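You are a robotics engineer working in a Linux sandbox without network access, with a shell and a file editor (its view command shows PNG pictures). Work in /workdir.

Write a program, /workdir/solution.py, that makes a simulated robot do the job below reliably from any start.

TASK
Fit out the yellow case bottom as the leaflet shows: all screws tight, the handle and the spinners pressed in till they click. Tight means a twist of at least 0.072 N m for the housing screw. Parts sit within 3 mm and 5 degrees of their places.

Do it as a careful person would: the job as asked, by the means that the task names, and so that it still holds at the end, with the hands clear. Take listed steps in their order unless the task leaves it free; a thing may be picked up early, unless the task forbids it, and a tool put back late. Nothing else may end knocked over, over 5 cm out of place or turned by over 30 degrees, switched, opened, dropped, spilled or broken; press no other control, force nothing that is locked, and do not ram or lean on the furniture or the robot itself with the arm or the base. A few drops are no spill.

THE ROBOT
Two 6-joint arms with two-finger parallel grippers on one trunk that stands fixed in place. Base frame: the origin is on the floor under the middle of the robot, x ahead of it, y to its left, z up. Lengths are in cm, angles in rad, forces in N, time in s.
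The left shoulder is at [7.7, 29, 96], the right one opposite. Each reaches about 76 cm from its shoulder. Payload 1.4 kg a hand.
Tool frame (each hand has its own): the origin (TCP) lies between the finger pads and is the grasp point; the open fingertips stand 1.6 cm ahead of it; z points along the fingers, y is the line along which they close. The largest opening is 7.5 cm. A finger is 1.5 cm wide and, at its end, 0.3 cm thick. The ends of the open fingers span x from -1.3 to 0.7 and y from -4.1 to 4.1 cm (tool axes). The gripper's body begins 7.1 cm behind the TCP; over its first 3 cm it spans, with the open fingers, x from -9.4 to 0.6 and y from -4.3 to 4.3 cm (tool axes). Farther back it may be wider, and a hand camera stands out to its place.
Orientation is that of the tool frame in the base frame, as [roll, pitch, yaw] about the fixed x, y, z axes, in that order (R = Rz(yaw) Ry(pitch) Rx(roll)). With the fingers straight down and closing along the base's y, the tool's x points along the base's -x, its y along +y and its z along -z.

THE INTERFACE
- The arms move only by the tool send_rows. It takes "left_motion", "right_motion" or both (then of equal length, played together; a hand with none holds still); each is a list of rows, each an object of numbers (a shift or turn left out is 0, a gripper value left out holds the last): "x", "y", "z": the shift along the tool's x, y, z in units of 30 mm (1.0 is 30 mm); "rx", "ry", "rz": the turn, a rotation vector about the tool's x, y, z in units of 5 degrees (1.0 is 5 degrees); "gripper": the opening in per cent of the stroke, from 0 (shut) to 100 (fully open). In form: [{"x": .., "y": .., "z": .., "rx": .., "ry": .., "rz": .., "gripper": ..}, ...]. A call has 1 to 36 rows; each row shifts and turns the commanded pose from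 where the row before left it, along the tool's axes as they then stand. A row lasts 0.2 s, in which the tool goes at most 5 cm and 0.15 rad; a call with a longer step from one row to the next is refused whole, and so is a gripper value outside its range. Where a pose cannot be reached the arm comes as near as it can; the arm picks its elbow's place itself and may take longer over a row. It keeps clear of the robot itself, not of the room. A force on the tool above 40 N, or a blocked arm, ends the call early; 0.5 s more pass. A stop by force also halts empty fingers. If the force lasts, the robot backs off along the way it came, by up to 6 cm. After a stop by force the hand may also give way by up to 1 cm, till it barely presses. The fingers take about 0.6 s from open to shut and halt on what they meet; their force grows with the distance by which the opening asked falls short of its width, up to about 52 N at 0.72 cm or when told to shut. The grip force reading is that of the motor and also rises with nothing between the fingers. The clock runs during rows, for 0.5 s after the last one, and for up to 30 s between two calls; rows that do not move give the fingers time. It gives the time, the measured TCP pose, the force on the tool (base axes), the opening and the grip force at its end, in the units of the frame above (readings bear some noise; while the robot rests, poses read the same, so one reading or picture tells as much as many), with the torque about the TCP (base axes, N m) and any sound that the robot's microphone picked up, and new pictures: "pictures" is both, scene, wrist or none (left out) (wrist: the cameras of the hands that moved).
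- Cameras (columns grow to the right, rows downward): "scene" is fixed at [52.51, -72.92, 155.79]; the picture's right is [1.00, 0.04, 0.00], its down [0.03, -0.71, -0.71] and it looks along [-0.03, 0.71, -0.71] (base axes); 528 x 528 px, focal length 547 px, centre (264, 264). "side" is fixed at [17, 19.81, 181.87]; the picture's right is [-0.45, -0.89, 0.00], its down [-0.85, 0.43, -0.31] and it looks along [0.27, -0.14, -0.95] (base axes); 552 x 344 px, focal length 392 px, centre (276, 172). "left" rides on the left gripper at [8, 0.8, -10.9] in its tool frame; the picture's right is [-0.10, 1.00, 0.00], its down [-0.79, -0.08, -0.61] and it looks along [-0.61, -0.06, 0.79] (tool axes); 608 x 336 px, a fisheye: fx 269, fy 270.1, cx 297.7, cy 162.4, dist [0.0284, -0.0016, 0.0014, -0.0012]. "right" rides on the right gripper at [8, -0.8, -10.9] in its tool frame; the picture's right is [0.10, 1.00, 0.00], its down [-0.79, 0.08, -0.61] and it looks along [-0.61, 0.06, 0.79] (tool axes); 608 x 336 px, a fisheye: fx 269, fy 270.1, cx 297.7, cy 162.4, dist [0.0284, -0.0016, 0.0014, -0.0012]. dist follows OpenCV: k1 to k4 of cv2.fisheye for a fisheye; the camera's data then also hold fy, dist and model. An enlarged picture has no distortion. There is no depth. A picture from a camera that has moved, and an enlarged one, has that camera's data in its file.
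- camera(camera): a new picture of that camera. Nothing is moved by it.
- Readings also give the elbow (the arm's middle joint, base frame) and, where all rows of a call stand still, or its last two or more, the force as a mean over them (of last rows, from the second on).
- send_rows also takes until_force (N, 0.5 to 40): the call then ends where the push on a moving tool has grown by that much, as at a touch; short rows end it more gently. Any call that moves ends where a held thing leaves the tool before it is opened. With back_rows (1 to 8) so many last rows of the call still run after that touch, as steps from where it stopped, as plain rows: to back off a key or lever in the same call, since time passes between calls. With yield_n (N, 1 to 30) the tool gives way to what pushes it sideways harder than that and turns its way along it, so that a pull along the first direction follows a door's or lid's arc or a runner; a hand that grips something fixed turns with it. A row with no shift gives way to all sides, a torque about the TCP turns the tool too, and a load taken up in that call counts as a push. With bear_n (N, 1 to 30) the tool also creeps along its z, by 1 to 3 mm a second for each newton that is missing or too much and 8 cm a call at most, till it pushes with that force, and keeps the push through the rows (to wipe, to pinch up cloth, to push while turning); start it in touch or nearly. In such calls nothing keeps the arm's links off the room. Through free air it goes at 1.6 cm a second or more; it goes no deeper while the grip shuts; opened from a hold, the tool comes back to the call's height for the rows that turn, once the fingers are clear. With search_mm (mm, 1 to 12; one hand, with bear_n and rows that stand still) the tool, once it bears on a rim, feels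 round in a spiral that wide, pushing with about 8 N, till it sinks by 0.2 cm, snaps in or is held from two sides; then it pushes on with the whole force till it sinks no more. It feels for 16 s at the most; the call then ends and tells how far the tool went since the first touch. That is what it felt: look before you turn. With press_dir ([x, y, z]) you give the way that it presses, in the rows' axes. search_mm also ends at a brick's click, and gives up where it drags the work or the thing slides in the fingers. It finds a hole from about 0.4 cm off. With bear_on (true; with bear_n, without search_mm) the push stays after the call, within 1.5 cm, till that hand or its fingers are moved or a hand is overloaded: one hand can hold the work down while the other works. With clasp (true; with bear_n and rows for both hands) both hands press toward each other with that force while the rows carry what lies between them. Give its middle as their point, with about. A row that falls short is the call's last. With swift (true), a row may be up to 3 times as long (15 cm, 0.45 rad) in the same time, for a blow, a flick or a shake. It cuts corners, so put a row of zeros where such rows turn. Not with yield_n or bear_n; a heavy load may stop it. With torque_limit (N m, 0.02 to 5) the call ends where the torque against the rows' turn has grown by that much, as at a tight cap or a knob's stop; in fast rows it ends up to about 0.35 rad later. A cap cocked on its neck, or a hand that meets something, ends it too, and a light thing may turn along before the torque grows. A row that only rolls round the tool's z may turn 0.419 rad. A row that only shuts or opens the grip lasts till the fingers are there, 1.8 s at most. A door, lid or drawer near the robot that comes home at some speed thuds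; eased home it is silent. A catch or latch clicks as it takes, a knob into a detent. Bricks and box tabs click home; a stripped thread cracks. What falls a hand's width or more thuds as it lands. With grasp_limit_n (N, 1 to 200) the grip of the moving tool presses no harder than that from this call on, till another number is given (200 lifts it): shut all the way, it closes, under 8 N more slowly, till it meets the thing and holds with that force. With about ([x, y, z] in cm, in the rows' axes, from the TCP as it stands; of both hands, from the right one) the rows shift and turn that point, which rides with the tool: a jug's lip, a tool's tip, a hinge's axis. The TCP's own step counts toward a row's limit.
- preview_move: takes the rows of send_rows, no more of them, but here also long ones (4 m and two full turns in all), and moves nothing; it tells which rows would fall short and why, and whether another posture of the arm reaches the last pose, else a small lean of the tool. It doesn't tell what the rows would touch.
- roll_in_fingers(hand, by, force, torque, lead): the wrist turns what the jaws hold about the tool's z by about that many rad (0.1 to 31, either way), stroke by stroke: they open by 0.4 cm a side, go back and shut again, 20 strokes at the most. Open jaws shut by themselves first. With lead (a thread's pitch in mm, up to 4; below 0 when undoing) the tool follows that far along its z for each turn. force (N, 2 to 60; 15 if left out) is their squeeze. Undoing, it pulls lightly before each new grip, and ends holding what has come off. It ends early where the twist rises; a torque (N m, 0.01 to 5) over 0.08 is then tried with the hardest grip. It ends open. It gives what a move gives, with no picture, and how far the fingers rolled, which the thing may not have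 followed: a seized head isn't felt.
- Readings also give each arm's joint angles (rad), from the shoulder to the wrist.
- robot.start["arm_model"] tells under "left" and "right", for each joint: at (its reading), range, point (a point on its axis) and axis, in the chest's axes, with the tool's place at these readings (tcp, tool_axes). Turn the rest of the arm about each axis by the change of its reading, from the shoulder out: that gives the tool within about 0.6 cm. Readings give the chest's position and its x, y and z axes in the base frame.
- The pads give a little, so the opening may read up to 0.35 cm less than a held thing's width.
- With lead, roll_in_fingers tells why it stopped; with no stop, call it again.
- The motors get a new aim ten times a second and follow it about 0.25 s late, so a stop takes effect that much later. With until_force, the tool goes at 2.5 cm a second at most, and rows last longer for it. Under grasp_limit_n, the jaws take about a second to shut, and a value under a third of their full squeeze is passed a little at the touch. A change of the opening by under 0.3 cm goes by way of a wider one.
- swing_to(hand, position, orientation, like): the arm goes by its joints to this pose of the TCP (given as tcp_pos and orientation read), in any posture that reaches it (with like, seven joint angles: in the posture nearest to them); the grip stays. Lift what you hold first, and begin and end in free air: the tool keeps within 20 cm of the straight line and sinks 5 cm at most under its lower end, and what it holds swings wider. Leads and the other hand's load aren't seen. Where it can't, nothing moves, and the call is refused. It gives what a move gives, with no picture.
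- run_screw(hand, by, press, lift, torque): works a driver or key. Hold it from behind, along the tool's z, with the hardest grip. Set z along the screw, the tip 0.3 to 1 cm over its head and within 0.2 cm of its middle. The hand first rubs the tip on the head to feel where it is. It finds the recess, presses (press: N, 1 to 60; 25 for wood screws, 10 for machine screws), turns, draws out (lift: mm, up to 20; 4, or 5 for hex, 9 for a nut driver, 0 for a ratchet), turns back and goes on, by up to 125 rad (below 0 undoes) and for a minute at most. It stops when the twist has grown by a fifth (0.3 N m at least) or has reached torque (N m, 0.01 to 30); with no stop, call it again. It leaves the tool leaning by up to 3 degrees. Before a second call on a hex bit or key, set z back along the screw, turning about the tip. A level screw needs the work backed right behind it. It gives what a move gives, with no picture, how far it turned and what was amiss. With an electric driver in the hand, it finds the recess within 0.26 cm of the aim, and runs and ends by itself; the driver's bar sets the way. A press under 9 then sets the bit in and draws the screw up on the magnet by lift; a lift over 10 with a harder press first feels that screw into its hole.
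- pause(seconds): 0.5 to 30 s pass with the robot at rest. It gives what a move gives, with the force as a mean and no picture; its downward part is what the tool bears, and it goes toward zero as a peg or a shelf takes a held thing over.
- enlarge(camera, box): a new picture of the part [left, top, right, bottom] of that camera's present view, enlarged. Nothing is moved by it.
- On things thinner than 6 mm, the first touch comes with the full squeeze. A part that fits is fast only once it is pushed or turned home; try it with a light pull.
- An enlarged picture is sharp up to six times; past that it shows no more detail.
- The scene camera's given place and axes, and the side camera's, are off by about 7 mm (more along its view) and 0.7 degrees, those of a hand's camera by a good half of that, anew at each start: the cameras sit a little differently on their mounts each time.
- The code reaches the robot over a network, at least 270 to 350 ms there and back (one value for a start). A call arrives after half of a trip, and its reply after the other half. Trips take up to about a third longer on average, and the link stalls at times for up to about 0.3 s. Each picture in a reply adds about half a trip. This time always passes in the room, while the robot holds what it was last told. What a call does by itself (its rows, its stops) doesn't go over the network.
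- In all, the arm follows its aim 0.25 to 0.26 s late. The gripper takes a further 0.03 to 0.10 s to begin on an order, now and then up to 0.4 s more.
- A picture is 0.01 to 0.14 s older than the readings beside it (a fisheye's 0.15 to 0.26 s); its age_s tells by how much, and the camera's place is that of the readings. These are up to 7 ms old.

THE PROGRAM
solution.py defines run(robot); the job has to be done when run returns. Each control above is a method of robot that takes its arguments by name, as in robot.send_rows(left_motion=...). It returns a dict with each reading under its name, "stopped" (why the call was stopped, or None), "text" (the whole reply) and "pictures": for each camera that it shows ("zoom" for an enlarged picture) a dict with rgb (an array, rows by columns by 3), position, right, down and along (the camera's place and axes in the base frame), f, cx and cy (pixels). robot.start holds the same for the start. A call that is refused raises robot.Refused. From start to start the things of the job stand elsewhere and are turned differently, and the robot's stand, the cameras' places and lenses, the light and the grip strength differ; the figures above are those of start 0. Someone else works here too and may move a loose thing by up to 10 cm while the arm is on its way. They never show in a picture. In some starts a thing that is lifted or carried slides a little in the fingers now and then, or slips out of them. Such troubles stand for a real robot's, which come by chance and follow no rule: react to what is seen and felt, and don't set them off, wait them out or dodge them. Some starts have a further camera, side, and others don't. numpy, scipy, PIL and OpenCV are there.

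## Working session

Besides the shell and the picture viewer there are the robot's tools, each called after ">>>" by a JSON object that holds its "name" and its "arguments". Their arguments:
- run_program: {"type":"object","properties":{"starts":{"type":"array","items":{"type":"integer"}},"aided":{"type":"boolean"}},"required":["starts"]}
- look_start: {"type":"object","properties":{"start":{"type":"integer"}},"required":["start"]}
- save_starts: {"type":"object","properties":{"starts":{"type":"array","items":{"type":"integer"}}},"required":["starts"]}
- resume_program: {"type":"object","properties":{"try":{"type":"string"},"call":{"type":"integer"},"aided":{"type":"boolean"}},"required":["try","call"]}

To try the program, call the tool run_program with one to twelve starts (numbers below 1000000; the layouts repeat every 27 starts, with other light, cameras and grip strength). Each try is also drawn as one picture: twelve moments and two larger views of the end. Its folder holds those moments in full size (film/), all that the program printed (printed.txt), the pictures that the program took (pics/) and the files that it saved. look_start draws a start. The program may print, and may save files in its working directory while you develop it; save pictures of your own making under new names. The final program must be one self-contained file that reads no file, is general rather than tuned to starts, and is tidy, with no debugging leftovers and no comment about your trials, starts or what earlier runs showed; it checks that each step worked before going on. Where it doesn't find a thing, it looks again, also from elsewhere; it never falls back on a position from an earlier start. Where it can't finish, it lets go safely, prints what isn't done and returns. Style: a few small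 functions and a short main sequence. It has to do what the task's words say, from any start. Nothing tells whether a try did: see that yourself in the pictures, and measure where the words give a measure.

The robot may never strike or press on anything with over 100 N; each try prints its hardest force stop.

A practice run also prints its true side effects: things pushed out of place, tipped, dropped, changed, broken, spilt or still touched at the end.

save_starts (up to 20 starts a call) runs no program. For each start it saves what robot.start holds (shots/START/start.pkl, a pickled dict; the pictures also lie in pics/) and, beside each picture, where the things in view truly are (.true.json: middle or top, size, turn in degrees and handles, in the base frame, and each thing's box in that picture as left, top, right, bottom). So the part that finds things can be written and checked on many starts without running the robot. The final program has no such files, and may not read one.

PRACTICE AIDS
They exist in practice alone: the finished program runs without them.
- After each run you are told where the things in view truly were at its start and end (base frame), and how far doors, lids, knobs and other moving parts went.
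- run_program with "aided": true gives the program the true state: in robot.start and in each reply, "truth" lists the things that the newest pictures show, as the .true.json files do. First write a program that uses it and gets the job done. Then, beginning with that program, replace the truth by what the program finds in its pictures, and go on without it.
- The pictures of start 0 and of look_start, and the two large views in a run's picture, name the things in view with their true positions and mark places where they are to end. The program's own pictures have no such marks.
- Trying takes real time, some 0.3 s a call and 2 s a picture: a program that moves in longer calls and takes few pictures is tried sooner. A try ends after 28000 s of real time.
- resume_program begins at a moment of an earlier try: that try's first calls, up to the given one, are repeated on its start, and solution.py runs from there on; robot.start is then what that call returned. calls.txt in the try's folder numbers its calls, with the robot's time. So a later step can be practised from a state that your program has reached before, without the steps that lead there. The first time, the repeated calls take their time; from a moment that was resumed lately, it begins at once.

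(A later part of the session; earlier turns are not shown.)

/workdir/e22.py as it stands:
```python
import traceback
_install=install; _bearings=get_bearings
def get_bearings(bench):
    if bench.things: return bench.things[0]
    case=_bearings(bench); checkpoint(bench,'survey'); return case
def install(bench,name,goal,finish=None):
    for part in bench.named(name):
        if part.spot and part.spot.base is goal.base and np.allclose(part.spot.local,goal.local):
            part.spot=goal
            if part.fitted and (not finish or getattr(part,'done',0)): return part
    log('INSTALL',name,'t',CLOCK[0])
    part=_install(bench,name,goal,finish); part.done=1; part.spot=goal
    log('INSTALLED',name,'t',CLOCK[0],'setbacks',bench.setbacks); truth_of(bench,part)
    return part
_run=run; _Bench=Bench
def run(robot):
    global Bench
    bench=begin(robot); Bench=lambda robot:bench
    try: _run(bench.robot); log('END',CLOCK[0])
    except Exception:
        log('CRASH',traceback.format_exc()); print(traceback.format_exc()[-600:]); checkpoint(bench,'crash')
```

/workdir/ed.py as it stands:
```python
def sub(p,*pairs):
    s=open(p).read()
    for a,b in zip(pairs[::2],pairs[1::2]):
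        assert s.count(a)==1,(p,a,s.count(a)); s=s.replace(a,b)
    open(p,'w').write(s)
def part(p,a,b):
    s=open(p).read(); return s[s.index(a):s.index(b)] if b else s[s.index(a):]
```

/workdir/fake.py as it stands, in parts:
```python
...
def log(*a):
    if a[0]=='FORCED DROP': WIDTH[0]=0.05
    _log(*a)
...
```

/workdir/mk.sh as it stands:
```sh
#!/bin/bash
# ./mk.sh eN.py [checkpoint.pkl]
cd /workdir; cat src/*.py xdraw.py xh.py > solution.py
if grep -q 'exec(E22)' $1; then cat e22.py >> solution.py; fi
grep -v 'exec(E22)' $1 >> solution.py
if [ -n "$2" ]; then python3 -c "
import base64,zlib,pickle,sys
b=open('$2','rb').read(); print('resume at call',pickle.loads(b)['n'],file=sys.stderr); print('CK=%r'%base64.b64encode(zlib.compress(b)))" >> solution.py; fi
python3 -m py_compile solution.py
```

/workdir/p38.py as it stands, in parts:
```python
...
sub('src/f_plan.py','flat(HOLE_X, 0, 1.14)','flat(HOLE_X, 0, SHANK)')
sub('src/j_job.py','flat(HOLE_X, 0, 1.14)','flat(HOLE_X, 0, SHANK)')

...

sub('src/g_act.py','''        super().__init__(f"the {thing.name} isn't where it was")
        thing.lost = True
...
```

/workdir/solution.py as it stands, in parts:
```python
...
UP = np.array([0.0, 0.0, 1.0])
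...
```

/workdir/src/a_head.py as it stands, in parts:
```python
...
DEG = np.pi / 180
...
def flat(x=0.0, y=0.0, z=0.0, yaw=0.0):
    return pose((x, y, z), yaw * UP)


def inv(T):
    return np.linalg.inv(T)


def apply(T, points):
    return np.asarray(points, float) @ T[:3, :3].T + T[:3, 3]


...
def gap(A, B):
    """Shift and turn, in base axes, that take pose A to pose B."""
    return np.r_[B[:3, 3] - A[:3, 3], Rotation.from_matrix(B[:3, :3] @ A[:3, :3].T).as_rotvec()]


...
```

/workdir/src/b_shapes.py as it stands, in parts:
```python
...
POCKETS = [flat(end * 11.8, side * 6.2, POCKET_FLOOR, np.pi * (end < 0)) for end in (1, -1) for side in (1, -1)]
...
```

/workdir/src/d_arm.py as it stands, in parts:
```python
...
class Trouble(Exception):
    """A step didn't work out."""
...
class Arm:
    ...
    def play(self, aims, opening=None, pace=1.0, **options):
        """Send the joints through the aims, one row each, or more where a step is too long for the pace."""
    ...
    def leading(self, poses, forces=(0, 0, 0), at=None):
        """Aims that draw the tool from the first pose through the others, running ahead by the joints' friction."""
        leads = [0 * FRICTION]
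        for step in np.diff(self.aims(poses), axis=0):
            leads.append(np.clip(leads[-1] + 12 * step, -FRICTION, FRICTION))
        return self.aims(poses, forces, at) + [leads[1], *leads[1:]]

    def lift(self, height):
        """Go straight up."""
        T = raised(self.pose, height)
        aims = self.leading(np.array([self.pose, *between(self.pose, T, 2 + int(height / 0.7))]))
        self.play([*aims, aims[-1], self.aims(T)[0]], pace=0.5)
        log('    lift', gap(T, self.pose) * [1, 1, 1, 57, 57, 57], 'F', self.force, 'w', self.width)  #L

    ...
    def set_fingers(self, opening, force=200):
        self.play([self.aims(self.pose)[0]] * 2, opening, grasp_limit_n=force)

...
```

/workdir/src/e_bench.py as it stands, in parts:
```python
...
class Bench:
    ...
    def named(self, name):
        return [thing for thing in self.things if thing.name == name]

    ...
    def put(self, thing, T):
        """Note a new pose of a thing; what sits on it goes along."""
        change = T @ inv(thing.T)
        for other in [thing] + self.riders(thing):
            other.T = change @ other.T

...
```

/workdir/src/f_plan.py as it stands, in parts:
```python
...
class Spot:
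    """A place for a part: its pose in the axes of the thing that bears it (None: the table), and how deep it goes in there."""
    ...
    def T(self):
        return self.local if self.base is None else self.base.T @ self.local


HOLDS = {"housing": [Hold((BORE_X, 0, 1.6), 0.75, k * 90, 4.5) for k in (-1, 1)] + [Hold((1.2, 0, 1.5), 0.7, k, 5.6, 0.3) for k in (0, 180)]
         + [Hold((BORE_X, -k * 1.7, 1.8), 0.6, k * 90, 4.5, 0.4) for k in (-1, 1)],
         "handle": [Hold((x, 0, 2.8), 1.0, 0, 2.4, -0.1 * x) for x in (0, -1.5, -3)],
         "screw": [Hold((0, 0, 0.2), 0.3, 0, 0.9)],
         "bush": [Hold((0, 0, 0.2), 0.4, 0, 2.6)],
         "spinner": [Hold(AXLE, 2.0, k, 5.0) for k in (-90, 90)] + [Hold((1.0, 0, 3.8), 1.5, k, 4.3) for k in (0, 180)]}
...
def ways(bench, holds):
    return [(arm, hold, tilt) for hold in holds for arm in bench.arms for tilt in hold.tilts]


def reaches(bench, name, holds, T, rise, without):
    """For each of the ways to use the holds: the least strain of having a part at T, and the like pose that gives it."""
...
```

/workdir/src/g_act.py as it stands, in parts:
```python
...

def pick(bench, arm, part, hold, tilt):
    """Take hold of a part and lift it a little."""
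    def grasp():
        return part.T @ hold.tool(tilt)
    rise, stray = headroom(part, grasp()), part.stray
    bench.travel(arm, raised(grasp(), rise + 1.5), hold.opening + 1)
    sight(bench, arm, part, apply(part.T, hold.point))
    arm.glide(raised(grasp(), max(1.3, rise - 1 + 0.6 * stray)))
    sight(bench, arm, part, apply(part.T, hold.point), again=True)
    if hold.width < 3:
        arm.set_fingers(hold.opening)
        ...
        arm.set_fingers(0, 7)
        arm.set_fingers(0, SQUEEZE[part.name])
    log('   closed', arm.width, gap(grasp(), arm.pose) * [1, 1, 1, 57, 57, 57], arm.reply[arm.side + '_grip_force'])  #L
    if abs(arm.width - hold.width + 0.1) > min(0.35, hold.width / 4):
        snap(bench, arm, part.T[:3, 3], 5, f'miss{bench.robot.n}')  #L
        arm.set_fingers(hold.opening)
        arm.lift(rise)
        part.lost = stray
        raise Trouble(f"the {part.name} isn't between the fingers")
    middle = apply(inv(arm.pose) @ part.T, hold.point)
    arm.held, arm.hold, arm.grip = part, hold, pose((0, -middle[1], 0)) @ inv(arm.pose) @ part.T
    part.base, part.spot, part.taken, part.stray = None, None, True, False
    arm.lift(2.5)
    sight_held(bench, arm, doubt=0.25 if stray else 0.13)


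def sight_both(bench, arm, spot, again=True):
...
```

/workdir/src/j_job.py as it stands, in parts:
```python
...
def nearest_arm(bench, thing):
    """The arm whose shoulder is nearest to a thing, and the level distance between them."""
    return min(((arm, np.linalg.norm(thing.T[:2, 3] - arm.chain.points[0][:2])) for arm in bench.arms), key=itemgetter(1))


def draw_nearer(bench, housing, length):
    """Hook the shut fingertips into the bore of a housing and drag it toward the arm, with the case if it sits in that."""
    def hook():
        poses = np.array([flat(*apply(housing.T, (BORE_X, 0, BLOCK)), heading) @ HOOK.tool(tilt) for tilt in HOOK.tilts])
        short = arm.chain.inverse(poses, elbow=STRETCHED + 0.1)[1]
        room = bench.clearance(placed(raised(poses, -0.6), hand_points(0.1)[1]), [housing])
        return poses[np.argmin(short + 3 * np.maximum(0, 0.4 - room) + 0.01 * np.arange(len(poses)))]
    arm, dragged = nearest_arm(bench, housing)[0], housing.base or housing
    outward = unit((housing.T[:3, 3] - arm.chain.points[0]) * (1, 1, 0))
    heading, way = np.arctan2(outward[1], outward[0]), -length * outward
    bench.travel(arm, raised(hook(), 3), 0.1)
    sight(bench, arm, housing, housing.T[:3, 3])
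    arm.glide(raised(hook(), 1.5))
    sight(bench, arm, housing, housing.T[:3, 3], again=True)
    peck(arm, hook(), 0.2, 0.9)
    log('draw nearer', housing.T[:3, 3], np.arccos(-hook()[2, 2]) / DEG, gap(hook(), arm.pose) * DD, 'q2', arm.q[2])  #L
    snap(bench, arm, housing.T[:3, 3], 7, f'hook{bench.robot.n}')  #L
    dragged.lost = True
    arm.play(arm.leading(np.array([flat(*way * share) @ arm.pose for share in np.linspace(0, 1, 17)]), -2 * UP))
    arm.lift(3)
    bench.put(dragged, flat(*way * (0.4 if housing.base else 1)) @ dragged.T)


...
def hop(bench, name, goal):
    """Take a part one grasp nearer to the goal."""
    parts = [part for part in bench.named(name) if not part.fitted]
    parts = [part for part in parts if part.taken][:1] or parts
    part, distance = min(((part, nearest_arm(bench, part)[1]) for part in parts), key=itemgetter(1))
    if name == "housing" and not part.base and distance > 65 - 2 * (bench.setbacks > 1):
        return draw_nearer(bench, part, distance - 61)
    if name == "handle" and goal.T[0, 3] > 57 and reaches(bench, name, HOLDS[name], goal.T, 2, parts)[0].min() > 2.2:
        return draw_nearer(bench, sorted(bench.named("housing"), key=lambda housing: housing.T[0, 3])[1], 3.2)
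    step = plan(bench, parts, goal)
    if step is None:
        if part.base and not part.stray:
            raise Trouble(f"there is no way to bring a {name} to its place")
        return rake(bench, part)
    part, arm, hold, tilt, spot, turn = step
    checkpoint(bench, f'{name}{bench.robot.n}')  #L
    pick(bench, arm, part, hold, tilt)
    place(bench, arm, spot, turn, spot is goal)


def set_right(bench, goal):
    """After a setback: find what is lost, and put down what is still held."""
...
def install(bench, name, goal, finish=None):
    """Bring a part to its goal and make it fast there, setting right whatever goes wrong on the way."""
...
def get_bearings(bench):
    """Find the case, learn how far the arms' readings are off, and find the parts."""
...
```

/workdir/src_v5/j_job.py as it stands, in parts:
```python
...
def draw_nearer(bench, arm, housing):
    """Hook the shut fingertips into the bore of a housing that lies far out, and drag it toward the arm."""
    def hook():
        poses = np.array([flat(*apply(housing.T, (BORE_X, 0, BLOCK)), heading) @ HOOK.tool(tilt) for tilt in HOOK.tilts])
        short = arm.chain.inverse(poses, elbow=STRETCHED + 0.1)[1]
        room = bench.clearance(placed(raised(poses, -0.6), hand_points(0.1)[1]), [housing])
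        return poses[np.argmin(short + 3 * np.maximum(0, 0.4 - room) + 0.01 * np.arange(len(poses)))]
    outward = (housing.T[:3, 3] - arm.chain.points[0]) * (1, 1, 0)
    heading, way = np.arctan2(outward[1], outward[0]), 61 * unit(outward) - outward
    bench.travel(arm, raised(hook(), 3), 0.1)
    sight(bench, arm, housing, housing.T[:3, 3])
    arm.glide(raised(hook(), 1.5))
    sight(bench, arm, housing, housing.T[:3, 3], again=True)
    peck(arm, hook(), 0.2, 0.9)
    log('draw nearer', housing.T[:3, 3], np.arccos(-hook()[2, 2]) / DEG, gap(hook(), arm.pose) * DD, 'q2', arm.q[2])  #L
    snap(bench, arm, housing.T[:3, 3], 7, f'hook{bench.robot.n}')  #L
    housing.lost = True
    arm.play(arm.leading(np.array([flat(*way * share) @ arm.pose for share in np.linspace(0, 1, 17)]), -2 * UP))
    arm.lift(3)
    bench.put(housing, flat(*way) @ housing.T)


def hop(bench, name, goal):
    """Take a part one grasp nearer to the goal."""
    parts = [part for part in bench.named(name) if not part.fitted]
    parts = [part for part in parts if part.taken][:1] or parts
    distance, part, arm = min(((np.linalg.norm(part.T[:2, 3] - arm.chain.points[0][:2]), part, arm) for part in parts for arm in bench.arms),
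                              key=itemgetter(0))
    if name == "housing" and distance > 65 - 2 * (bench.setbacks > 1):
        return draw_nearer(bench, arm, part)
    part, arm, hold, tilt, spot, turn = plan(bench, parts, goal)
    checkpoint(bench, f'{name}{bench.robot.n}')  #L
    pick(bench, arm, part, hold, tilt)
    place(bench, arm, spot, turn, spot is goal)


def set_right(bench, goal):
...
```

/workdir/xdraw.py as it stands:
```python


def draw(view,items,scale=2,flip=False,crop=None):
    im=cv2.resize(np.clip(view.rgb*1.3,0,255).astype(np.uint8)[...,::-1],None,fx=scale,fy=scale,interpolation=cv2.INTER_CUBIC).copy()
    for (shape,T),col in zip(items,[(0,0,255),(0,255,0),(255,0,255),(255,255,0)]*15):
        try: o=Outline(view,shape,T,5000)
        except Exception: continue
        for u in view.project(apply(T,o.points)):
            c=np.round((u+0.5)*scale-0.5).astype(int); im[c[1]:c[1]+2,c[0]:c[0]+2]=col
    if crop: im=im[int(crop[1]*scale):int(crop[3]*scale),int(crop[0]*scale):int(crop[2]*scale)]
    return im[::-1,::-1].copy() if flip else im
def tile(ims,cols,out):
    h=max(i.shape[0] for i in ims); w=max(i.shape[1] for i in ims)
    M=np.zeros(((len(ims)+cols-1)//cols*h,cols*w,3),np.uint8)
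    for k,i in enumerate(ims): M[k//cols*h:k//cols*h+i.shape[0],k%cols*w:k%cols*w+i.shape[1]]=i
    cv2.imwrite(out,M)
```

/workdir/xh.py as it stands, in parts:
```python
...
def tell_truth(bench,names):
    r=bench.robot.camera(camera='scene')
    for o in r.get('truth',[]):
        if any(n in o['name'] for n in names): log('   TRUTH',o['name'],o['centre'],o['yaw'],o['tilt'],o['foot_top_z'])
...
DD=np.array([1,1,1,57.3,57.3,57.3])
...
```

```bash
cd /workdir; cp -r src src_v8; cat > p39.py <<'EOF'
from ed import *
sub('src/g_act.py','''def pick(bench, arm, part, hold, tilt):
    """Take hold of a part and lift it a little."""
    def grasp():''','''def take_hold(bench, arm, part, hold, tilt):
    """Close the fingers on a part where it lies."""
    def grasp():''',
'''        raise Trouble(f"the {part.name} isn't between the fingers")
    middle = apply(inv(arm.pose) @ part.T, hold.point)
''','''        raise Trouble(f"the {part.name} isn't between the fingers")


def pick(bench, arm, part, hold, tilt):
    """Take hold of a part and lift it a little."""
    take_hold(bench, arm, part, hold, tilt)
    middle, stray = apply(inv(arm.pose) @ part.T, hold.point), part.stray
''')
sub('src/j_job.py','''    """Hook the shut fingertips into the bore of a housing and drag it toward the arm, with the case if it sits in that."""''',
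'''    """Hook the shut fingertips into the bore of a housing that is too far off to grasp, and drag it toward the arm."""''',
'''    arm, dragged = nearest_arm(bench, housing)[0], housing.base or housing
''','''    arm = nearest_arm(bench, housing)[0]
''','''    dragged.lost = True
''','''    housing.lost = True
''','''    bench.put(dragged, flat(*way * (0.4 if housing.base else 1)) @ dragged.T)
''','''    bench.put(housing, flat(*way) @ housing.T)


def draw_case(bench, case):
    """Take the case by a housing that is screwed on, and pull it a little toward the robot."""
    housings, holds = bench.named("housing"), HOLDS["housing"]
    costs = np.array([reaches(bench, "housing", holds, housing.T, 2, [housing])[0] for housing in housings])
    i, k = np.unravel_index(costs.argmin(), costs.shape)
    arm, hold, tilt = ways(bench, holds)[k]
    take_hold(bench, arm, housings[i], hold, tilt)
    start, case.lost = arm.pose, True
    arm.play(arm.leading(np.array([flat(x) @ start for x in np.linspace(0, -2.5, 17)]), (-3.5, 0, 0), case.T[:3, 3]))
    log('draw case', case.T[:3, 3], arm.side, hold.width, tilt / DEG, gap(start, arm.pose) * DD, 'F', arm.force, arm.width)  #L
    bench.put(case, flat(*gap(start, arm.pose)[:2]) @ case.T)
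    arm.set_fingers(hold.opening)
    arm.lift(3)
''','''        return draw_nearer(bench, sorted(bench.named("housing"), key=lambda housing: housing.T[0, 3])[1], 3.2)
''','''        return draw_case(bench, goal.base)
''')
EOF
python3 p39.py; cat > e25.py <<'EOF'
exec(E22)
def fit_out(bench):
    case=get_bearings(bench)
    hs=[install(bench,'housing',Spot(case,POCKETS[k],0.4)) for k in (1 if int(case.T[0,3]*100)%2 else 3,)]
    keep=bench.named; bench.named=lambda n:hs if n=='housing' else keep(n)
    tell_truth(bench,['case']); draw_case(bench,case); bench.named=keep; tell_truth(bench,['case'])
    set_right(bench,None)
EOF
./mk.sh e25.py; cat src/i_find.py; cat fake.py | head -80
```

```text
# ---------------------------------------------------------------- finding a thing that has been moved or has fallen

def oddness(view):
    """How much each pixel differs, from 0 to 1, from the usual colour of the face that it should show."""
    pixels, total = np.dstack(np.meshgrid(*(np.arange(1.0, size, 3) for size in view.size))), view.rgb.sum(axis=2) + 40
    _, tones, normals, which = view.cast(view.others, pixels.reshape(-1, 2))
    faces = np.unique(np.c_[which, tones, np.round(1.5 * normals)], axis=0, return_inverse=True)[1].ravel()
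    colours = np.dstack([np.log(total), (view.rgb[..., 0] - view.rgb[..., 2]) / total, np.zeros_like(total)])
    seen, fair = colours[1::3, 1::3].reshape(-1, 3), (which >= 0) | (view.tones[1::3, 1::3, BLUE].ravel() > 0.5)
    usual = np.zeros_like(seen)
    for face in np.unique(faces[fair]):
        usual[faces == face] = np.median(seen[fair & (faces == face)], axis=0)
    leeway = np.c_[0.15 * (tones != DARK), 0 * tones, np.isin(which, range(len(view.gripper)))]
    low, high = (cv2.resize(widen(bound.reshape(len(pixels), -1, 3), np.ones((3, 3))), view.size.tolist())
                 for widen, bound in ((cv2.erode, usual), (cv2.dilate, usual + leeway)))
    beyond = np.maximum((colours - high) / (0.25, 0.1, 1), (low - colours) / (0.7, 0.1, 1)).max(axis=2)
    grey = np.clip((0.3 - np.abs(colours[..., 1])) / 0.1, 0, 1)
    return (np.clip(2 * beyond - 1.3, 0, 1) * grey * (1 - high[..., 2])).astype(np.float32)


def look_for(bench, arm, part, middle, radius):
    """A view round a point, with a map of where it differs from what the things without the part would give."""
    view = bench.look(arm, middle, radius)
    for thing in bench.things:
        view.others = view.gripper
        if thing.base is None and not thing.lost and view.share_shown(thing.shape, thing.T) > 0.1:
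            T, match, _ = bench.measure(view, thing, thing.T, loose(0.5, 1.5, 0.3, 0.4), 0.6)
            if match > 0.45:
                bench.put(thing, T)
    view.others = view.gripper + [(thing.shape, thing.T) for thing in bench.things if thing is not part]
    view.odd = oddness(view)
    return view


def odd_patches(view, middle, size, count):
    """Pixels at the middles of the clearest odd patches of about that size (cm)."""
    width = 0.35 * size * view.focal[0] / np.linalg.norm(middle - view.eye)
    (yy, xy), (_, xx) = (np.gradient(slope) for slope in np.gradient(cv2.GaussianBlur(view.odd.astype(float), (0, 0), width)))
    pixels, found = np.dstack(np.indices(view.odd.shape)[::-1]), []
    score = (-(xx + yy) / 2 - np.hypot((xx - yy) / 2, xy)) * width ** 2
    score /= 1 + np.sum((pixels - view.project(middle)) ** 2, axis=2) / (0.6 * len(pixels)) ** 2
    while len(found) < count and score.max() > 0.02:
        found.append(pixels.reshape(-1, 2)[score.argmax()].astype(float))
        score[np.linalg.norm(pixels - found[-1], axis=2) < 2.3 * width] = 0
    return found


def overlap(view, shape, T, reach=0):
    """How well the silhouette of a shape fills an odd patch, and the pose, shifted across the view, where it does so best."""
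    solids = [view.project(apply(T, points)) for points, _ in shape.solids]
    low, high = np.vstack(solids).min(axis=0), np.vstack(solids).max(axis=0)
    middle, scale, inside = (low + high) / 2, 32 / np.max(high - low), np.zeros((48, 48), np.float32)
    for pixels in solids:
        cv2.fillConvexPoly(inside, cv2.convexHull((((pixels - middle) * scale + 24) * 16).astype(np.int32)), 1, shift=4)
    ring = cv2.dilate(inside, np.ones((13, 13))) - inside
    patch = cv2.warpAffine(view.odd, np.c_[scale * np.eye(2), 24 + reach - scale * middle], (48 + 2 * reach,) * 2)
    scores = cv2.matchTemplate(patch, inside, cv2.TM_CCORR) / (inside.sum() + cv2.matchTemplate(patch, ring, cv2.TM_CCORR))
    best = np.array(np.unravel_index(scores.argmax(), scores.shape))[::-1] - reach
    rays = view.rays(np.array([middle, middle + best / scale]))
    ends = rays / rays[:, 2:] * (T[2, 3] - view.eye[2])
    return scores.max(), flat(*ends[1] - ends[0]) @ T


def guesses(bench, view, part, middle, size):
    """Poses in which a part could lie at the odd patches of a view: on what is straight under it, or against what is nearest."""
    found = []
    for pixel in odd_patches(view, middle, size, 5):
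        line = view.eye + view.rays(pixel[None]) * np.arange(10, 70, 0.1)[:, None]
        room = bench.clearance(line[:, None], [part])
        for T, height in rests(part):
            against, on = np.argmax(room < height), np.argmax(bench.clearance(line[:, None] - height * UP, [part]) < 0)
            for place in line[[k for k in ([on] if on - against < 5 else [on, against]) if k]]:
                tried = [overlap(view, part.shape, flat(*place) @ turn @ T, 14) for turn in yaws_for(part.name, T, 15)]
                found += [guess for k, guess in enumerate(tried) if guess[0] >= max(tried[k - 1][0], tried[(k + 1) % len(tried)][0])]
    return [T for _, T in sorted(found, key=itemgetter(0), reverse=True)[:20]]


def alike(A, B, distance):
    return np.linalg.norm((A - B)[:3, 3]) < distance and A[:3, 2] @ B[:3, 2] > 0.95


def judge(view, part, T, spread):
    """Fit a fallen part near T; its score is lowered by the way from where it was lost and by earlier finds that led nowhere."""
    T, match, _ = best_fit([view], part.shape, T, spread, 0.5, 1)
    filled = max(overlap(view, part.shape, T)[0], (match - 0.1) * (part.name not in ROUND))
    doubt = 0.008 * np.linalg.norm((T - part.T)[:2, 3]) + 0.1 * sum(alike(T, other, 1.5) for other in part.finds)
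    return match + filled + 0.1 * (T[2, 2] > 0.98) - doubt, T


def search(bench, arm, part, middle, turn, seats):
    """The likeliest pose of a fallen part round a point, judged in a wide view and in a closer one, and its score."""
    size, wide, likely = np.cbrt(np.prod(part.shape.high - part.shape.low)), look_for(bench, arm, part, middle, 11), []
    poses = guesses(bench, wide, part, middle, size) + [seat.T for seat in seats if np.linalg.norm((seat.T[:3, 3] - middle)[:2]) < 8]
    judged = [judge(wide, part, T, loose(0.1 + 0.1 * size, 10, 0.07 * size + 0.05, 3 + 2 * size)) for T in poses]
    if judged and part.name == "spinner":
        judged.append(judge(wide, part, best_swing(wide, max(judged, key=itemgetter(0))[1])[0], loose(0.1, 2)))
    for score, T in sorted(judged, key=itemgetter(0), reverse=True):
        if score > 0.65 and not any(alike(T, other, 0.4) for _, other in likely):
            likely.append((score, T))
    if not likely:
        return 0.0, part.T
    middle = apply(likely[0][1], part.shape.middle)
    mark = bench.landmark(middle) or part
    before, spread = mark.T, loose(0.2 + 0.03 * size, 5, 0.1 + 0.05 * size, 4)
    bench.travel(arm, bench.viewpoint(arm, middle, 18 + size, turn))
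    close = look_for(bench, arm, part, middle, 8)
    judged = [(score, judge(close, part, mark.T @ inv(before) @ T, spread)) for score, T in likely[:6]]
    for score, (more, T) in judged: log('   candidate %.2f %.2f' % (score, more), T[:3, 3], 'lean %.0f' % (np.arccos(T[2, 2]) / DEG))  #L
    score, T = max(((score + more, T) for score, (more, T) in judged), key=itemgetter(0))
    return score, best_swing(close, T)[0] if part.name == "spinner" else T


def note_found(bench, part, T, seats):
    """Note a part at T: in one of the seats, or else astray on whatever bears it."""
    part.finds.append(T)
    part.T, part.base, part.spot, part.taken, part.stray, part.lost = T, bench.landmark(T[:3, 3]), None, True, True, False
    for seat in seats:
        off = inv(seat.T) @ T
        if np.linalg.norm(off[:2, 3]) < 0.3 and -0.8 < off[2, 3] < 0.4 and off[2, 2] > np.cos(7 * DEG):
            part.base, part.spot, part.stray, part.local = seat.base, seat, False, seat.local @ flat(z=min(0, off[2, 3]), yaw=yaw_of(off))
            return
    drops = np.arange(-0.4, 0.4, 0.02)
    points = apply(T, part.shape.points)
    room = bench.clearance(points[points[:, 2] < points[:, 2].min() + 0.2] - drops[:, None, None] * UP, [part])
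    if room[0] > 0 > room[-1]:
        part.T = raised(T, -drops[np.argmax(room < 0)])
    part.local = inv(part.base.T) @ part.T if part.base else None


def find_upright(bench, arm, thing, middle):
    """Whether a thing is seen standing on the table round a point; its new pose is noted."""
    is_part, without = thing.name in HOLDS, [thing] + bench.riders(thing)
    for T in pick_out(bench, bench.look(arm), bench.whole(thing), middle, 1, 0.72 if is_part else 0.58, without, [bench.upright(thing)]):
        about = not is_part and T[:3, 0] @ thing.T[:3, 0] < 0
        bench.put(thing, flat(*T[:2, 3], bench.table, yaw_of(T) + np.pi * about))
        thing.spot, thing.stray, thing.lost = None, False, False
        log('FOUND upright', thing.T[:3, 3], yaw_of(thing.T) / DEG)  #L
    return not thing.lost


def find_again(bench, thing, goal):
    """Look round, from place to place, for a thing that has been moved or has fallen."""
    last, best, is_part = thing.T[:3, 3], (1.5, None), thing.name in HOLDS
    arm = min(bench.arms, key=lambda arm: np.linalg.norm(last - arm.chain.points[0]) - 100 * bool(arm.held))
    seats = [goal] * (thing.name in ROUND) + [spot for spot in stands(bench, thing, True) if spot.depth] if is_part else []
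    if is_part:
        thing.base = None
    log('FIND', thing.name, last); truth_of(bench, thing, True)  #L
    for x, y, turn in ((0, 0, 0), (0, 0, -0.7), (-9, 0, 0), (0, 0, 0.7), (0, 11, 0), (0, -11, 0), (9, 0, 0), (-12, 11, 0), (-12, -11, 0), (-19, 0, 0),
                       (8, 14, 0), (8, -14, 0)):
        middle = np.r_[max(last[0] + x, NEAREST - 3), last[1] + y, bench.table + 2]
        turn += 0.5 * (bench.whim() - bench.whim())
        try:
            bench.travel(arm, bench.viewpoint(arm, middle, 27 if is_part else 34, turn), None if arm.held else WIDE)
            snap(bench, arm, middle, 11, f'lost{bench.robot.n}')  #L
            if (thing.name in STOCK or not is_part) and find_upright(bench, arm, thing, middle):
                return
            if is_part:
                best = max(best, search(bench, arm, thing, middle, -turn or 0.6, seats), key=itemgetter(0))
        except Trouble as trouble:
            log('TROUBLE in search', trouble)  #L
            print(f"While looking for the {thing.name}: {trouble}")
        if best[0] > 2.2:
            break
    if best[1] is None:
        bench.setbacks += 3
        raise Trouble(f"the {thing.name} is not to be found")
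    note_found(bench, thing, best[1], seats)
    log('FOUND %.2f' % best[0], thing.T[:3, 3], 'lean %.0f' % (np.arccos(thing.T[2, 2]) / DEG), 'by' if thing.stray else 'in', thing.base and thing.base.name); checkpoint(bench, f'found{bench.robot.n}')  #L
# kinematic stand-in for the robot, to catch slips in the code before a run
import pickle,sys
exec(open('/workdir/solution.py').read())
class Fake:
    class Refused(Exception): pass
    def __init__(s,n):
        s.start=pickle.load(open(f'/workdir/shots/{n}/start.pkl','rb')); s.r=dict(s.start); s.ch={h:Chain(s.start,h) for h in('left','right')}
        s.T={h:frame(Rotation.from_euler('xyz',s.r[h+'_orientation']).as_matrix(),s.r[h+'_tcp_pos']) for h in s.ch}
    def out(s,h):
        q,e=s.ch[h].inverse(s.T[h]); j=np.zeros(7); j[s.ch[h].moving]=q[0]
        if e[0]>0.1: print('short',e,h,s.T[h][:3,3],[f.name for f in traceback.extract_stack()][-8:-1])
        s.r.update({h+'_tcp_pos':s.T[h][:3,3].tolist(),h+'_orientation':Rotation.from_matrix(s.T[h][:3,:3]).as_euler('xyz').tolist(),h+'_joint angles':j.tolist(),'text':''}); return dict(s.r)
    def swing_to(s,hand,position,orientation,like): s.T[hand]=frame(Rotation.from_euler('xyz',orientation).as_matrix(),position); print('swing',hand,np.array(position)); return s.out(hand)
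    def send_rows(s,**k):
        h='left' if 'left_motion' in k else 'right'; zs=[]
        for r in k[h+'_motion']:
            assert np.linalg.norm([r['x'],r['y'],r['z']])*3<5 and np.linalg.norm([r['rx'],r['ry'],r['rz']])*5*DEG<.15
            s.T[h]=s.T[h]@pose(3*np.array([r['x'],r['y'],r['z']]),5*DEG*np.array([r['rx'],r['ry'],r['rz']])); zs.append(s.T[h][2,3])
            if 'gripper' in r: s.r[h+'_width']=r['gripper']*.075 or WIDTH[0]
        if 0: print('rows',h,len(zs),s.T[h][:3,3],'z %.1f..%.1f'%(min(zs),max(zs)),'tilt %.0f'%(np.arccos(-s.T[h][2,2])/DEG))
        return s.out(h)
    def camera(s,camera):
        if camera=='scene': return {'pictures':s.start['pictures']}
        p=dict(s.start['pictures'][camera]); T0=frame(Rotation.from_euler('xyz',s.start[camera+'_orientation']).as_matrix(),s.start[camera+'_tcp_pos']); C=s.T[camera]@inv(T0)@camera_pose(p)
        p.update(position=C[:3,3],right=C[:3,0],down=C[:3,1],along=C[:3,2]); return {'pictures':{camera:p}}
    def pause(s,seconds): return s.out('left')
    def enlarge(s,camera,box): return {'pictures':{'zoom':s.camera(camera)['pictures'][camera]}}
_bf=best_fit
def best_fit(views,shape,prior,spread,enough=0.7,tries=5):
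    return prior,0.9,loose(.02,.05)**2
WIDTH=[1]; INT=[0]
_ti=tighten
def tighten(*a):
    INT[0]=1; _ti(*a); INT[0]=0
_pick=pick
def pick(b,a,p,hold,t): WIDTH[0]=hold.width-.1; _pick(b,a,p,hold,t)
_press=press
def press(arm,seat,at,most): arm.play([arm.aims(seat)[0]]*2)
_ts=turn_screw
def turn_screw(*a): WIDTH[0]=.8; return _ts(*a)
_sight=sight
def sight(b,a,t,*r,**k):
    v=_sight(b,a,t,*r,**k)
    if t.name=='screw' and INT[0]: t.T=t.base.T@flat(HOLE_X,0,max(FLANGE,t.local[2,3]-.35))
    return v
def snap(*a): pass
_log=log
def log(*a):
    if a[0]=='FORCED DROP': WIDTH[0]=0.05
    _log(*a)
_search=search
def search(b,arm,part,middle,turn,seats):
    _search(b,arm,part,middle,turn,seats)
    R=list(rests(part)); rng=b.dice; T=flat(*middle[:2]+rng.normal(0,2,2),95,rng.uniform(0,6.28))@R[rng.integers(2)][0]
    P=apply(T,part.shape.points[::3]); hs=np.arange(0,25,.02); c=b.clearance(P[None]-hs[:,None,None]*UP,[part]); return 3,raised(T,-hs[np.argmax(c<0)-1])
_sh=sight_held
def sight_held(b,arm,*a,**k): _sh(b,arm,*a,**k)
def truth_of(*a): pass
def pick_out(b,v,shape,middle,*a): return [flat(*middle)]
import sys as _s; _a=_s.argv; _s.argv=["x"]; _n=__name__; __name__="x"; _t=open("/workdir/t19.py").read(); exec(_t[_t.index("def true_bench"):_t.index("def free")]); _d=open("/workdir/dev.py").read(); exec("import glob,json\n"+_d[_d.index("def truth"):]); _s.argv=_a
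def survey(b): b.things+=true_bench(int(sys.argv[1]))[0].things[1:]
os.makedirs('/tmp/f'+sys.argv[1],exist_ok=True); os.chdir('/tmp/f'+sys.argv[1]); os.system('rm -f log.txt'); run(Fake(int(sys.argv[1])))
```

>>> {"name": "run_program", "arguments": {"starts": [62,59,68,70], "aided": true}}

```text
start 62: the program ran to its end; ended at 219 s after 110 calls; force stops 0; side effects: none; picture: runs/039_start62/film.png
truly, at the start (base frame, cm): case bottom middle [56.9, 1.0, 76.6], turned -90.0 degrees; swivel bush middle [46.0, -21.0, 75.2], turned -90.0 degrees; swivel bush middle [46.0, -25.0, 75.2], turned -90.0 degrees; wheel housing middle [46.5, 24.4, 75.1], turned -90.0 degrees; wheel housing middle [47.8, 36.3, 75.1], turned 101.0 degrees; swivel bush middle [46.0, -29.0, 75.2], turned -90.0 degrees; wheel housing middle [57.9, 29.9, 75.1], turned -79.0 degrees; swivel bush middle [46.0, -33.0, 75.2], turned -90.0 degrees; wheel housing middle [76.2, 28.8, 75.1], turned 114.0 degrees; housing screw middle [37.9, -25.2, 75.2], turned -76.0 degrees; twin spinner middle [53.1, -29.3, 78.3], turned -59.0 degrees; housing screw middle [38.9, -29.1, 75.2], turned -76.0 degrees; twin spinner middle [57.8, -36.9, 78.3], turned -59.0 degrees; housing screw middle [39.8, -32.9, 75.2], turned -76.0 degrees; twin spinner middle [60.8, -24.6, 78.3], turned -59.0 degrees; housing screw middle [40.8, -36.8, 75.2], turned -76.0 degrees
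truly, at the end (base frame, cm): case bottom middle [54.0, 0.8, 76.6], turned -90.0 degrees; swivel bush middle [46.0, -21.0, 75.2], turned -90.0 degrees; swivel bush middle [46.0, -25.0, 75.2], turned -90.0 degrees; wheel housing middle [47.7, -10.9, 79.9], turned -89.0 degrees; wheel housing middle [47.8, 36.3, 75.1], turned 101.0 degrees; swivel bush middle [46.0, -29.0, 75.2], turned -90.0 degrees; wheel housing middle [57.9, 29.9, 75.1], turned -79.0 degrees; swivel bush middle [46.0, -33.0, 75.2], turned -90.0 degrees; wheel housing middle [76.2, 28.8, 75.1], turned 114.0 degrees; housing screw middle [37.9, -25.2, 75.2], turned -76.0 degrees; twin spinner middle [53.1, -29.3, 78.3], turned -59.0 degrees; housing screw middle [38.9, -29.1, 75.2], turned -76.0 degrees; twin spinner middle [57.8, -36.9, 78.3], turned -59.0 degrees; housing screw middle [39.8, -32.9, 75.2], turned -76.0 degrees; twin spinner middle [60.8, -24.6, 78.3], turned -59.0 degrees; housing screw middle [40.8, -36.8, 75.2], turned -76.0 degrees
Done: housings, screws, handle, bushes and spinners are fitted.

start 59: the program ran to its end; ended at 214 s after 104 calls; force stops 0; side effects: none; picture: runs/039_start59/film.png
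truly, at the start (base frame, cm): case bottom middle [56.1, 1.2, 76.6], turned -90.0 degrees; swivel bush middle [47.8, -23.1, 75.2], turned -89.0 degrees; swivel bush middle [47.9, -27.1, 75.2], turned -89.0 degrees; wheel housing middle [47.5, 26.5, 75.1], turned -93.0 degrees; wheel housing middle [51.5, 37.1, 75.1], turned 102.0 degrees; swivel bush middle [48.0, -31.1, 75.2], turned -89.0 degrees; wheel housing middle [60.8, 26.6, 75.1], turned -97.0 degrees; swivel bush middle [48.0, -35.1, 75.2], turned -89.0 degrees; wheel housing middle [72.3, 29.7, 75.1], turned 96.0 degrees; housing screw middle [37.6, -12.7, 75.2], turned -79.0 degrees; twin spinner middle [54.5, -30.0, 78.3], turned -89.0 degrees; housing screw middle [38.4, -16.6, 75.2], turned -79.0 degrees; twin spinner middle [54.8, -39.0, 78.3], turned -89.0 degrees; housing screw middle [39.2, -20.5, 75.2], turned -79.0 degrees; twin spinner middle [63.5, -29.8, 78.3], turned -89.0 degrees; housing screw middle [39.9, -24.4, 75.2], turned -79.0 degrees
truly, at the end (base frame, cm): case bottom middle [52.9, 1.4, 76.6], turned -90.0 degrees; swivel bush middle [47.8, -23.1, 75.2], turned -89.0 degrees; swivel bush middle [47.9, -27.1, 75.2], turned -89.0 degrees; wheel housing middle [47.5, 26.5, 75.1], turned -93.0 degrees; wheel housing middle [46.7, 13.1, 79.9], turned 90.0 degrees; swivel bush middle [48.0, -31.1, 75.2], turned -89.0 degrees; wheel housing middle [60.8, 26.6, 75.1], turned -97.0 degrees; swivel bush middle [48.0, -35.1, 75.2], turned -89.0 degrees; wheel housing middle [72.3, 29.7, 75.1], turned 96.0 degrees; housing screw middle [37.6, -12.7, 75.2], turned -79.0 degrees; twin spinner middle [54.5, -30.0, 78.3], turned -89.0 degrees; housing screw middle [38.4, -16.6, 75.2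], turned -79.0 degrees; twin spinner middle [54.8, -39.0, 78.3], turned -89.0 degrees; housing screw middle [39.2, -20.5, 75.2], turned -79.0 degrees; twin spinner middle [63.5, -29.8, 78.3], turned -89.0 degrees; housing screw middle [39.9, -24.4, 75.2], turned -79.0 degrees
Done: housings, screws, handle, bushes and spinners are fitted.

start 68: the program ran to its end; ended at 207 s after 105 calls; force stops 0; side effects: none; picture: runs/039_start68/film.png
truly, at the start (base frame, cm): case bottom middle [54.7, 2.0, 76.6], turned -85.0 degrees; swivel bush middle [44.0, -22.7, 75.2], turned -76.0 degrees; swivel bush middle [45.0, -26.6, 75.2], turned -76.0 degrees; wheel housing middle [55.3, 27.0, 75.1], turned -89.0 degrees; wheel housing middle [53.3, 42.2, 75.1], turned 88.0 degrees; swivel bush middle [46.0, -30.5, 75.2], turned -76.0 degrees; wheel housing middle [64.9, 29.6, 75.1], turned -69.0 degrees; swivel bush middle [47.0, -34.3, 75.2], turned -76.0 degrees; wheel housing middle [68.6, 41.6, 75.1], turned 70.0 degrees; twin spinner middle [53.5, -30.5, 78.3], turned -75.0 degrees; twin spinner middle [55.8, -39.2, 78.3], turned -75.0 degrees; twin spinner middle [62.1, -28.1, 78.3], turned -75.0 degrees; twin spinner middle [64.5, -36.8, 78.3], turned -75.0 degrees; grab handle middle [41.2, 29.9, 75.6], turned -85.0 degrees; cross screwdriver middle [37.8, -2.5, 75.5], turned -91.0 degrees; screw rack middle [36.9, -22.4, 74.6], turned -90.0 degrees
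truly, at the end (base frame, cm): case bottom middle [51.7, 2.0, 76.6], turned -85.0 degrees; swivel bush middle [44.0, -22.7, 75.2], turned -76.0 degrees; swivel bush middle [45.0, -26.6, 75.2], turned -76.0 degrees; wheel housing middle [55.3, 27.0, 75.1], turned -89.0 degrees; wheel housing middle [44.5, 13.2, 79.9], turned 94.0 degrees; swivel bush middle [46.0, -30.5, 75.2], turned -76.0 degrees; wheel housing middle [64.9, 29.6, 75.1], turned -69.0 degrees; swivel bush middle [47.0, -34.3, 75.2], turned -76.0 degrees; wheel housing middle [68.6, 41.6, 75.1], turned 70.0 degrees; housing screw middle [36.8, -16.4, 75.2], turned -90.0 degrees; twin spinner middle [53.5, -30.5, 78.3], turned -75.0 degrees; housing screw middle [36.9, -20.4, 75.2], turned -90.0 degrees; twin spinner middle [55.8, -39.2, 78.3], turned -75.0 degrees; housing screw middle [36.9, -24.4, 75.2], turned -90.0 degrees; twin spinner middle [62.1, -28.1, 78.3], turned -75.0 degrees; housing screw middle [36.9, -28.4, 75.2], turned -90.0 degrees
Done: housings, screws, handle, bushes and spinners are fitted.

start 70: the program ran to its end; ended at 215 s after 108 calls; force stops 0; side effects: none; picture: runs/039_start70/film.png
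truly, at the start (base frame, cm): case bottom middle [54.4, 2.6, 76.6], turned -90.0 degrees; swivel bush middle [46.5, -24.1, 75.2], turned -96.0 degrees; swivel bush middle [46.1, -28.1, 75.2], turned -96.0 degrees; wheel housing middle [51.7, 25.5, 75.1], turned -84.0 degrees; wheel housing middle [49.4, 37.4, 75.1], turned 80.0 degrees; swivel bush middle [45.7, -32.1, 75.2], turned -96.0 degrees; wheel housing middle [60.4, 30.1, 75.1], turned -110.0 degrees; swivel bush middle [45.3, -36.0, 75.2], turned -96.0 degrees; wheel housing middle [69.1, 41.2, 75.1], turned 54.0 degrees; twin spinner middle [55.9, -27.1, 78.3], turned -97.0 degrees; twin spinner middle [54.7, -36.0, 78.3], turned -97.0 degrees; twin spinner middle [64.8, -28.3, 78.3], turned -97.0 degrees; twin spinner middle [63.6, -37.2, 78.3], turned -97.0 degrees; grab handle middle [42.8, 36.2, 75.6], turned -91.0 degrees; cross screwdriver middle [37.0, 2.3, 75.5], turned -98.0 degrees; bush rack middle [45.9, -30.1, 74.6], turned -96.0 degrees
truly, at the end (base frame, cm): case bottom middle [51.2, 2.3, 76.6], turned -90.0 degrees; swivel bush middle [46.5, -24.1, 75.2], turned -96.0 degrees; swivel bush middle [46.1, -28.1, 75.2], turned -96.0 degrees; wheel housing middle [51.7, 25.5, 75.1], turned -84.0 degrees; wheel housing middle [49.4, 37.4, 75.1], turned 80.0 degrees; swivel bush middle [45.7, -32.1, 75.2], turned -96.0 degrees; wheel housing middle [45.0, -9.5, 79.9], turned -89.0 degrees; swivel bush middle [45.3, -36.0, 75.2], turned -96.0 degrees; wheel housing middle [69.1, 41.2, 75.1], turned 54.0 degrees; housing screw middle [38.1, -14.0, 75.2], turned -82.0 degrees; twin spinner middle [55.9, -27.1, 78.3], turned -97.0 degrees; housing screw middle [38.7, -18.0, 75.2], turned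 -82.0 degrees; twin spinner middle [54.7, -36.0, 78.3], turned -97.0 degrees; housing screw middle [39.3, -21.9, 75.2], turned -82.0 degrees; twin spinner middle [64.8, -28.3, 78.3], turned -97.0 degrees; twin spinner middle [63.6, -37.2, 78.3], turned -97.0 degrees
Done: housings, screws, handle, bushes and spinners are fitted.
```

```bash
cd /workdir; grep -h "draw case" runs/039_*/log.txt; ls -l --time-style=full-iso runs/039_start62/{fit001.jpg,log.txt,solution.py}; cat > e26.py <<'EOF'
exec(E22)
T0=time.time(); _hop=hop
def hop(*a):
    if time.time()-T0>9000: log('GAVE UP: wall clock'); raise RuntimeError('out of practice time')
    return _hop(*a)
EOF
./mk.sh e26.py; (timeout 400 python3 fake.py 1 > /tmp/f1.out 2>&1; tail -3 /tmp/f1.out; grep -cE "^INSTALLED" /tmp/f1/log.txt; grep -E "^(TROUBLE|CRASH|draw)" /tmp/f1/log.txt)
```

```text
draw case [55.12  1.3  73.98] left 4.5 21.0 [-3.29 -0.1   0.04 -0.21  1.38 -1.17] F [ 4.6 -0.7  2.5] 4.45
draw case [57.62 -0.83 73.8 ] right 4.5 24.0 [-3.17  0.15  0.    0.04  1.33  1.23] F [ 4.5 -0.1  2.1] 4.44
draw case [54.76  1.5  74.12] left 4.5 21.0 [-3.17  0.03  0.04 -0.09  1.55 -1.24] F [ 4.5 -0.9 -0.8] 4.44
draw case [54.14  1.93 73.95] right 4.5 21.0 [-3.41  0.03  0.07  0.09  1.61  1.23] F [4.3 0.  2. ] 4.44
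-rw-r--r-- 1 agent agent  95821 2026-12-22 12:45:21.700989919 +0000 runs/039_start62/fit001.jpg
-rw-r--r-- 1 agent agent   6154 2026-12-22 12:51:58.241448947 +0000 runs/039_start62/log.txt
-rw-r--r-- 1 agent agent 107980 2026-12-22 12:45:02.835793674 +0000 runs/039_start62/solution.py
swing left [ 26.  42. 101.]
Done: housings, screws, handle, bushes and spinners are fitted.
swing right [ 26. -42. 101.]
17
draw nearer [71.5 34.3 74. ] 45.00000000000001 [-0.41 -0.04 -1.33 -0.18  2.01 -0.  ] q2 0.7782195228420437
```

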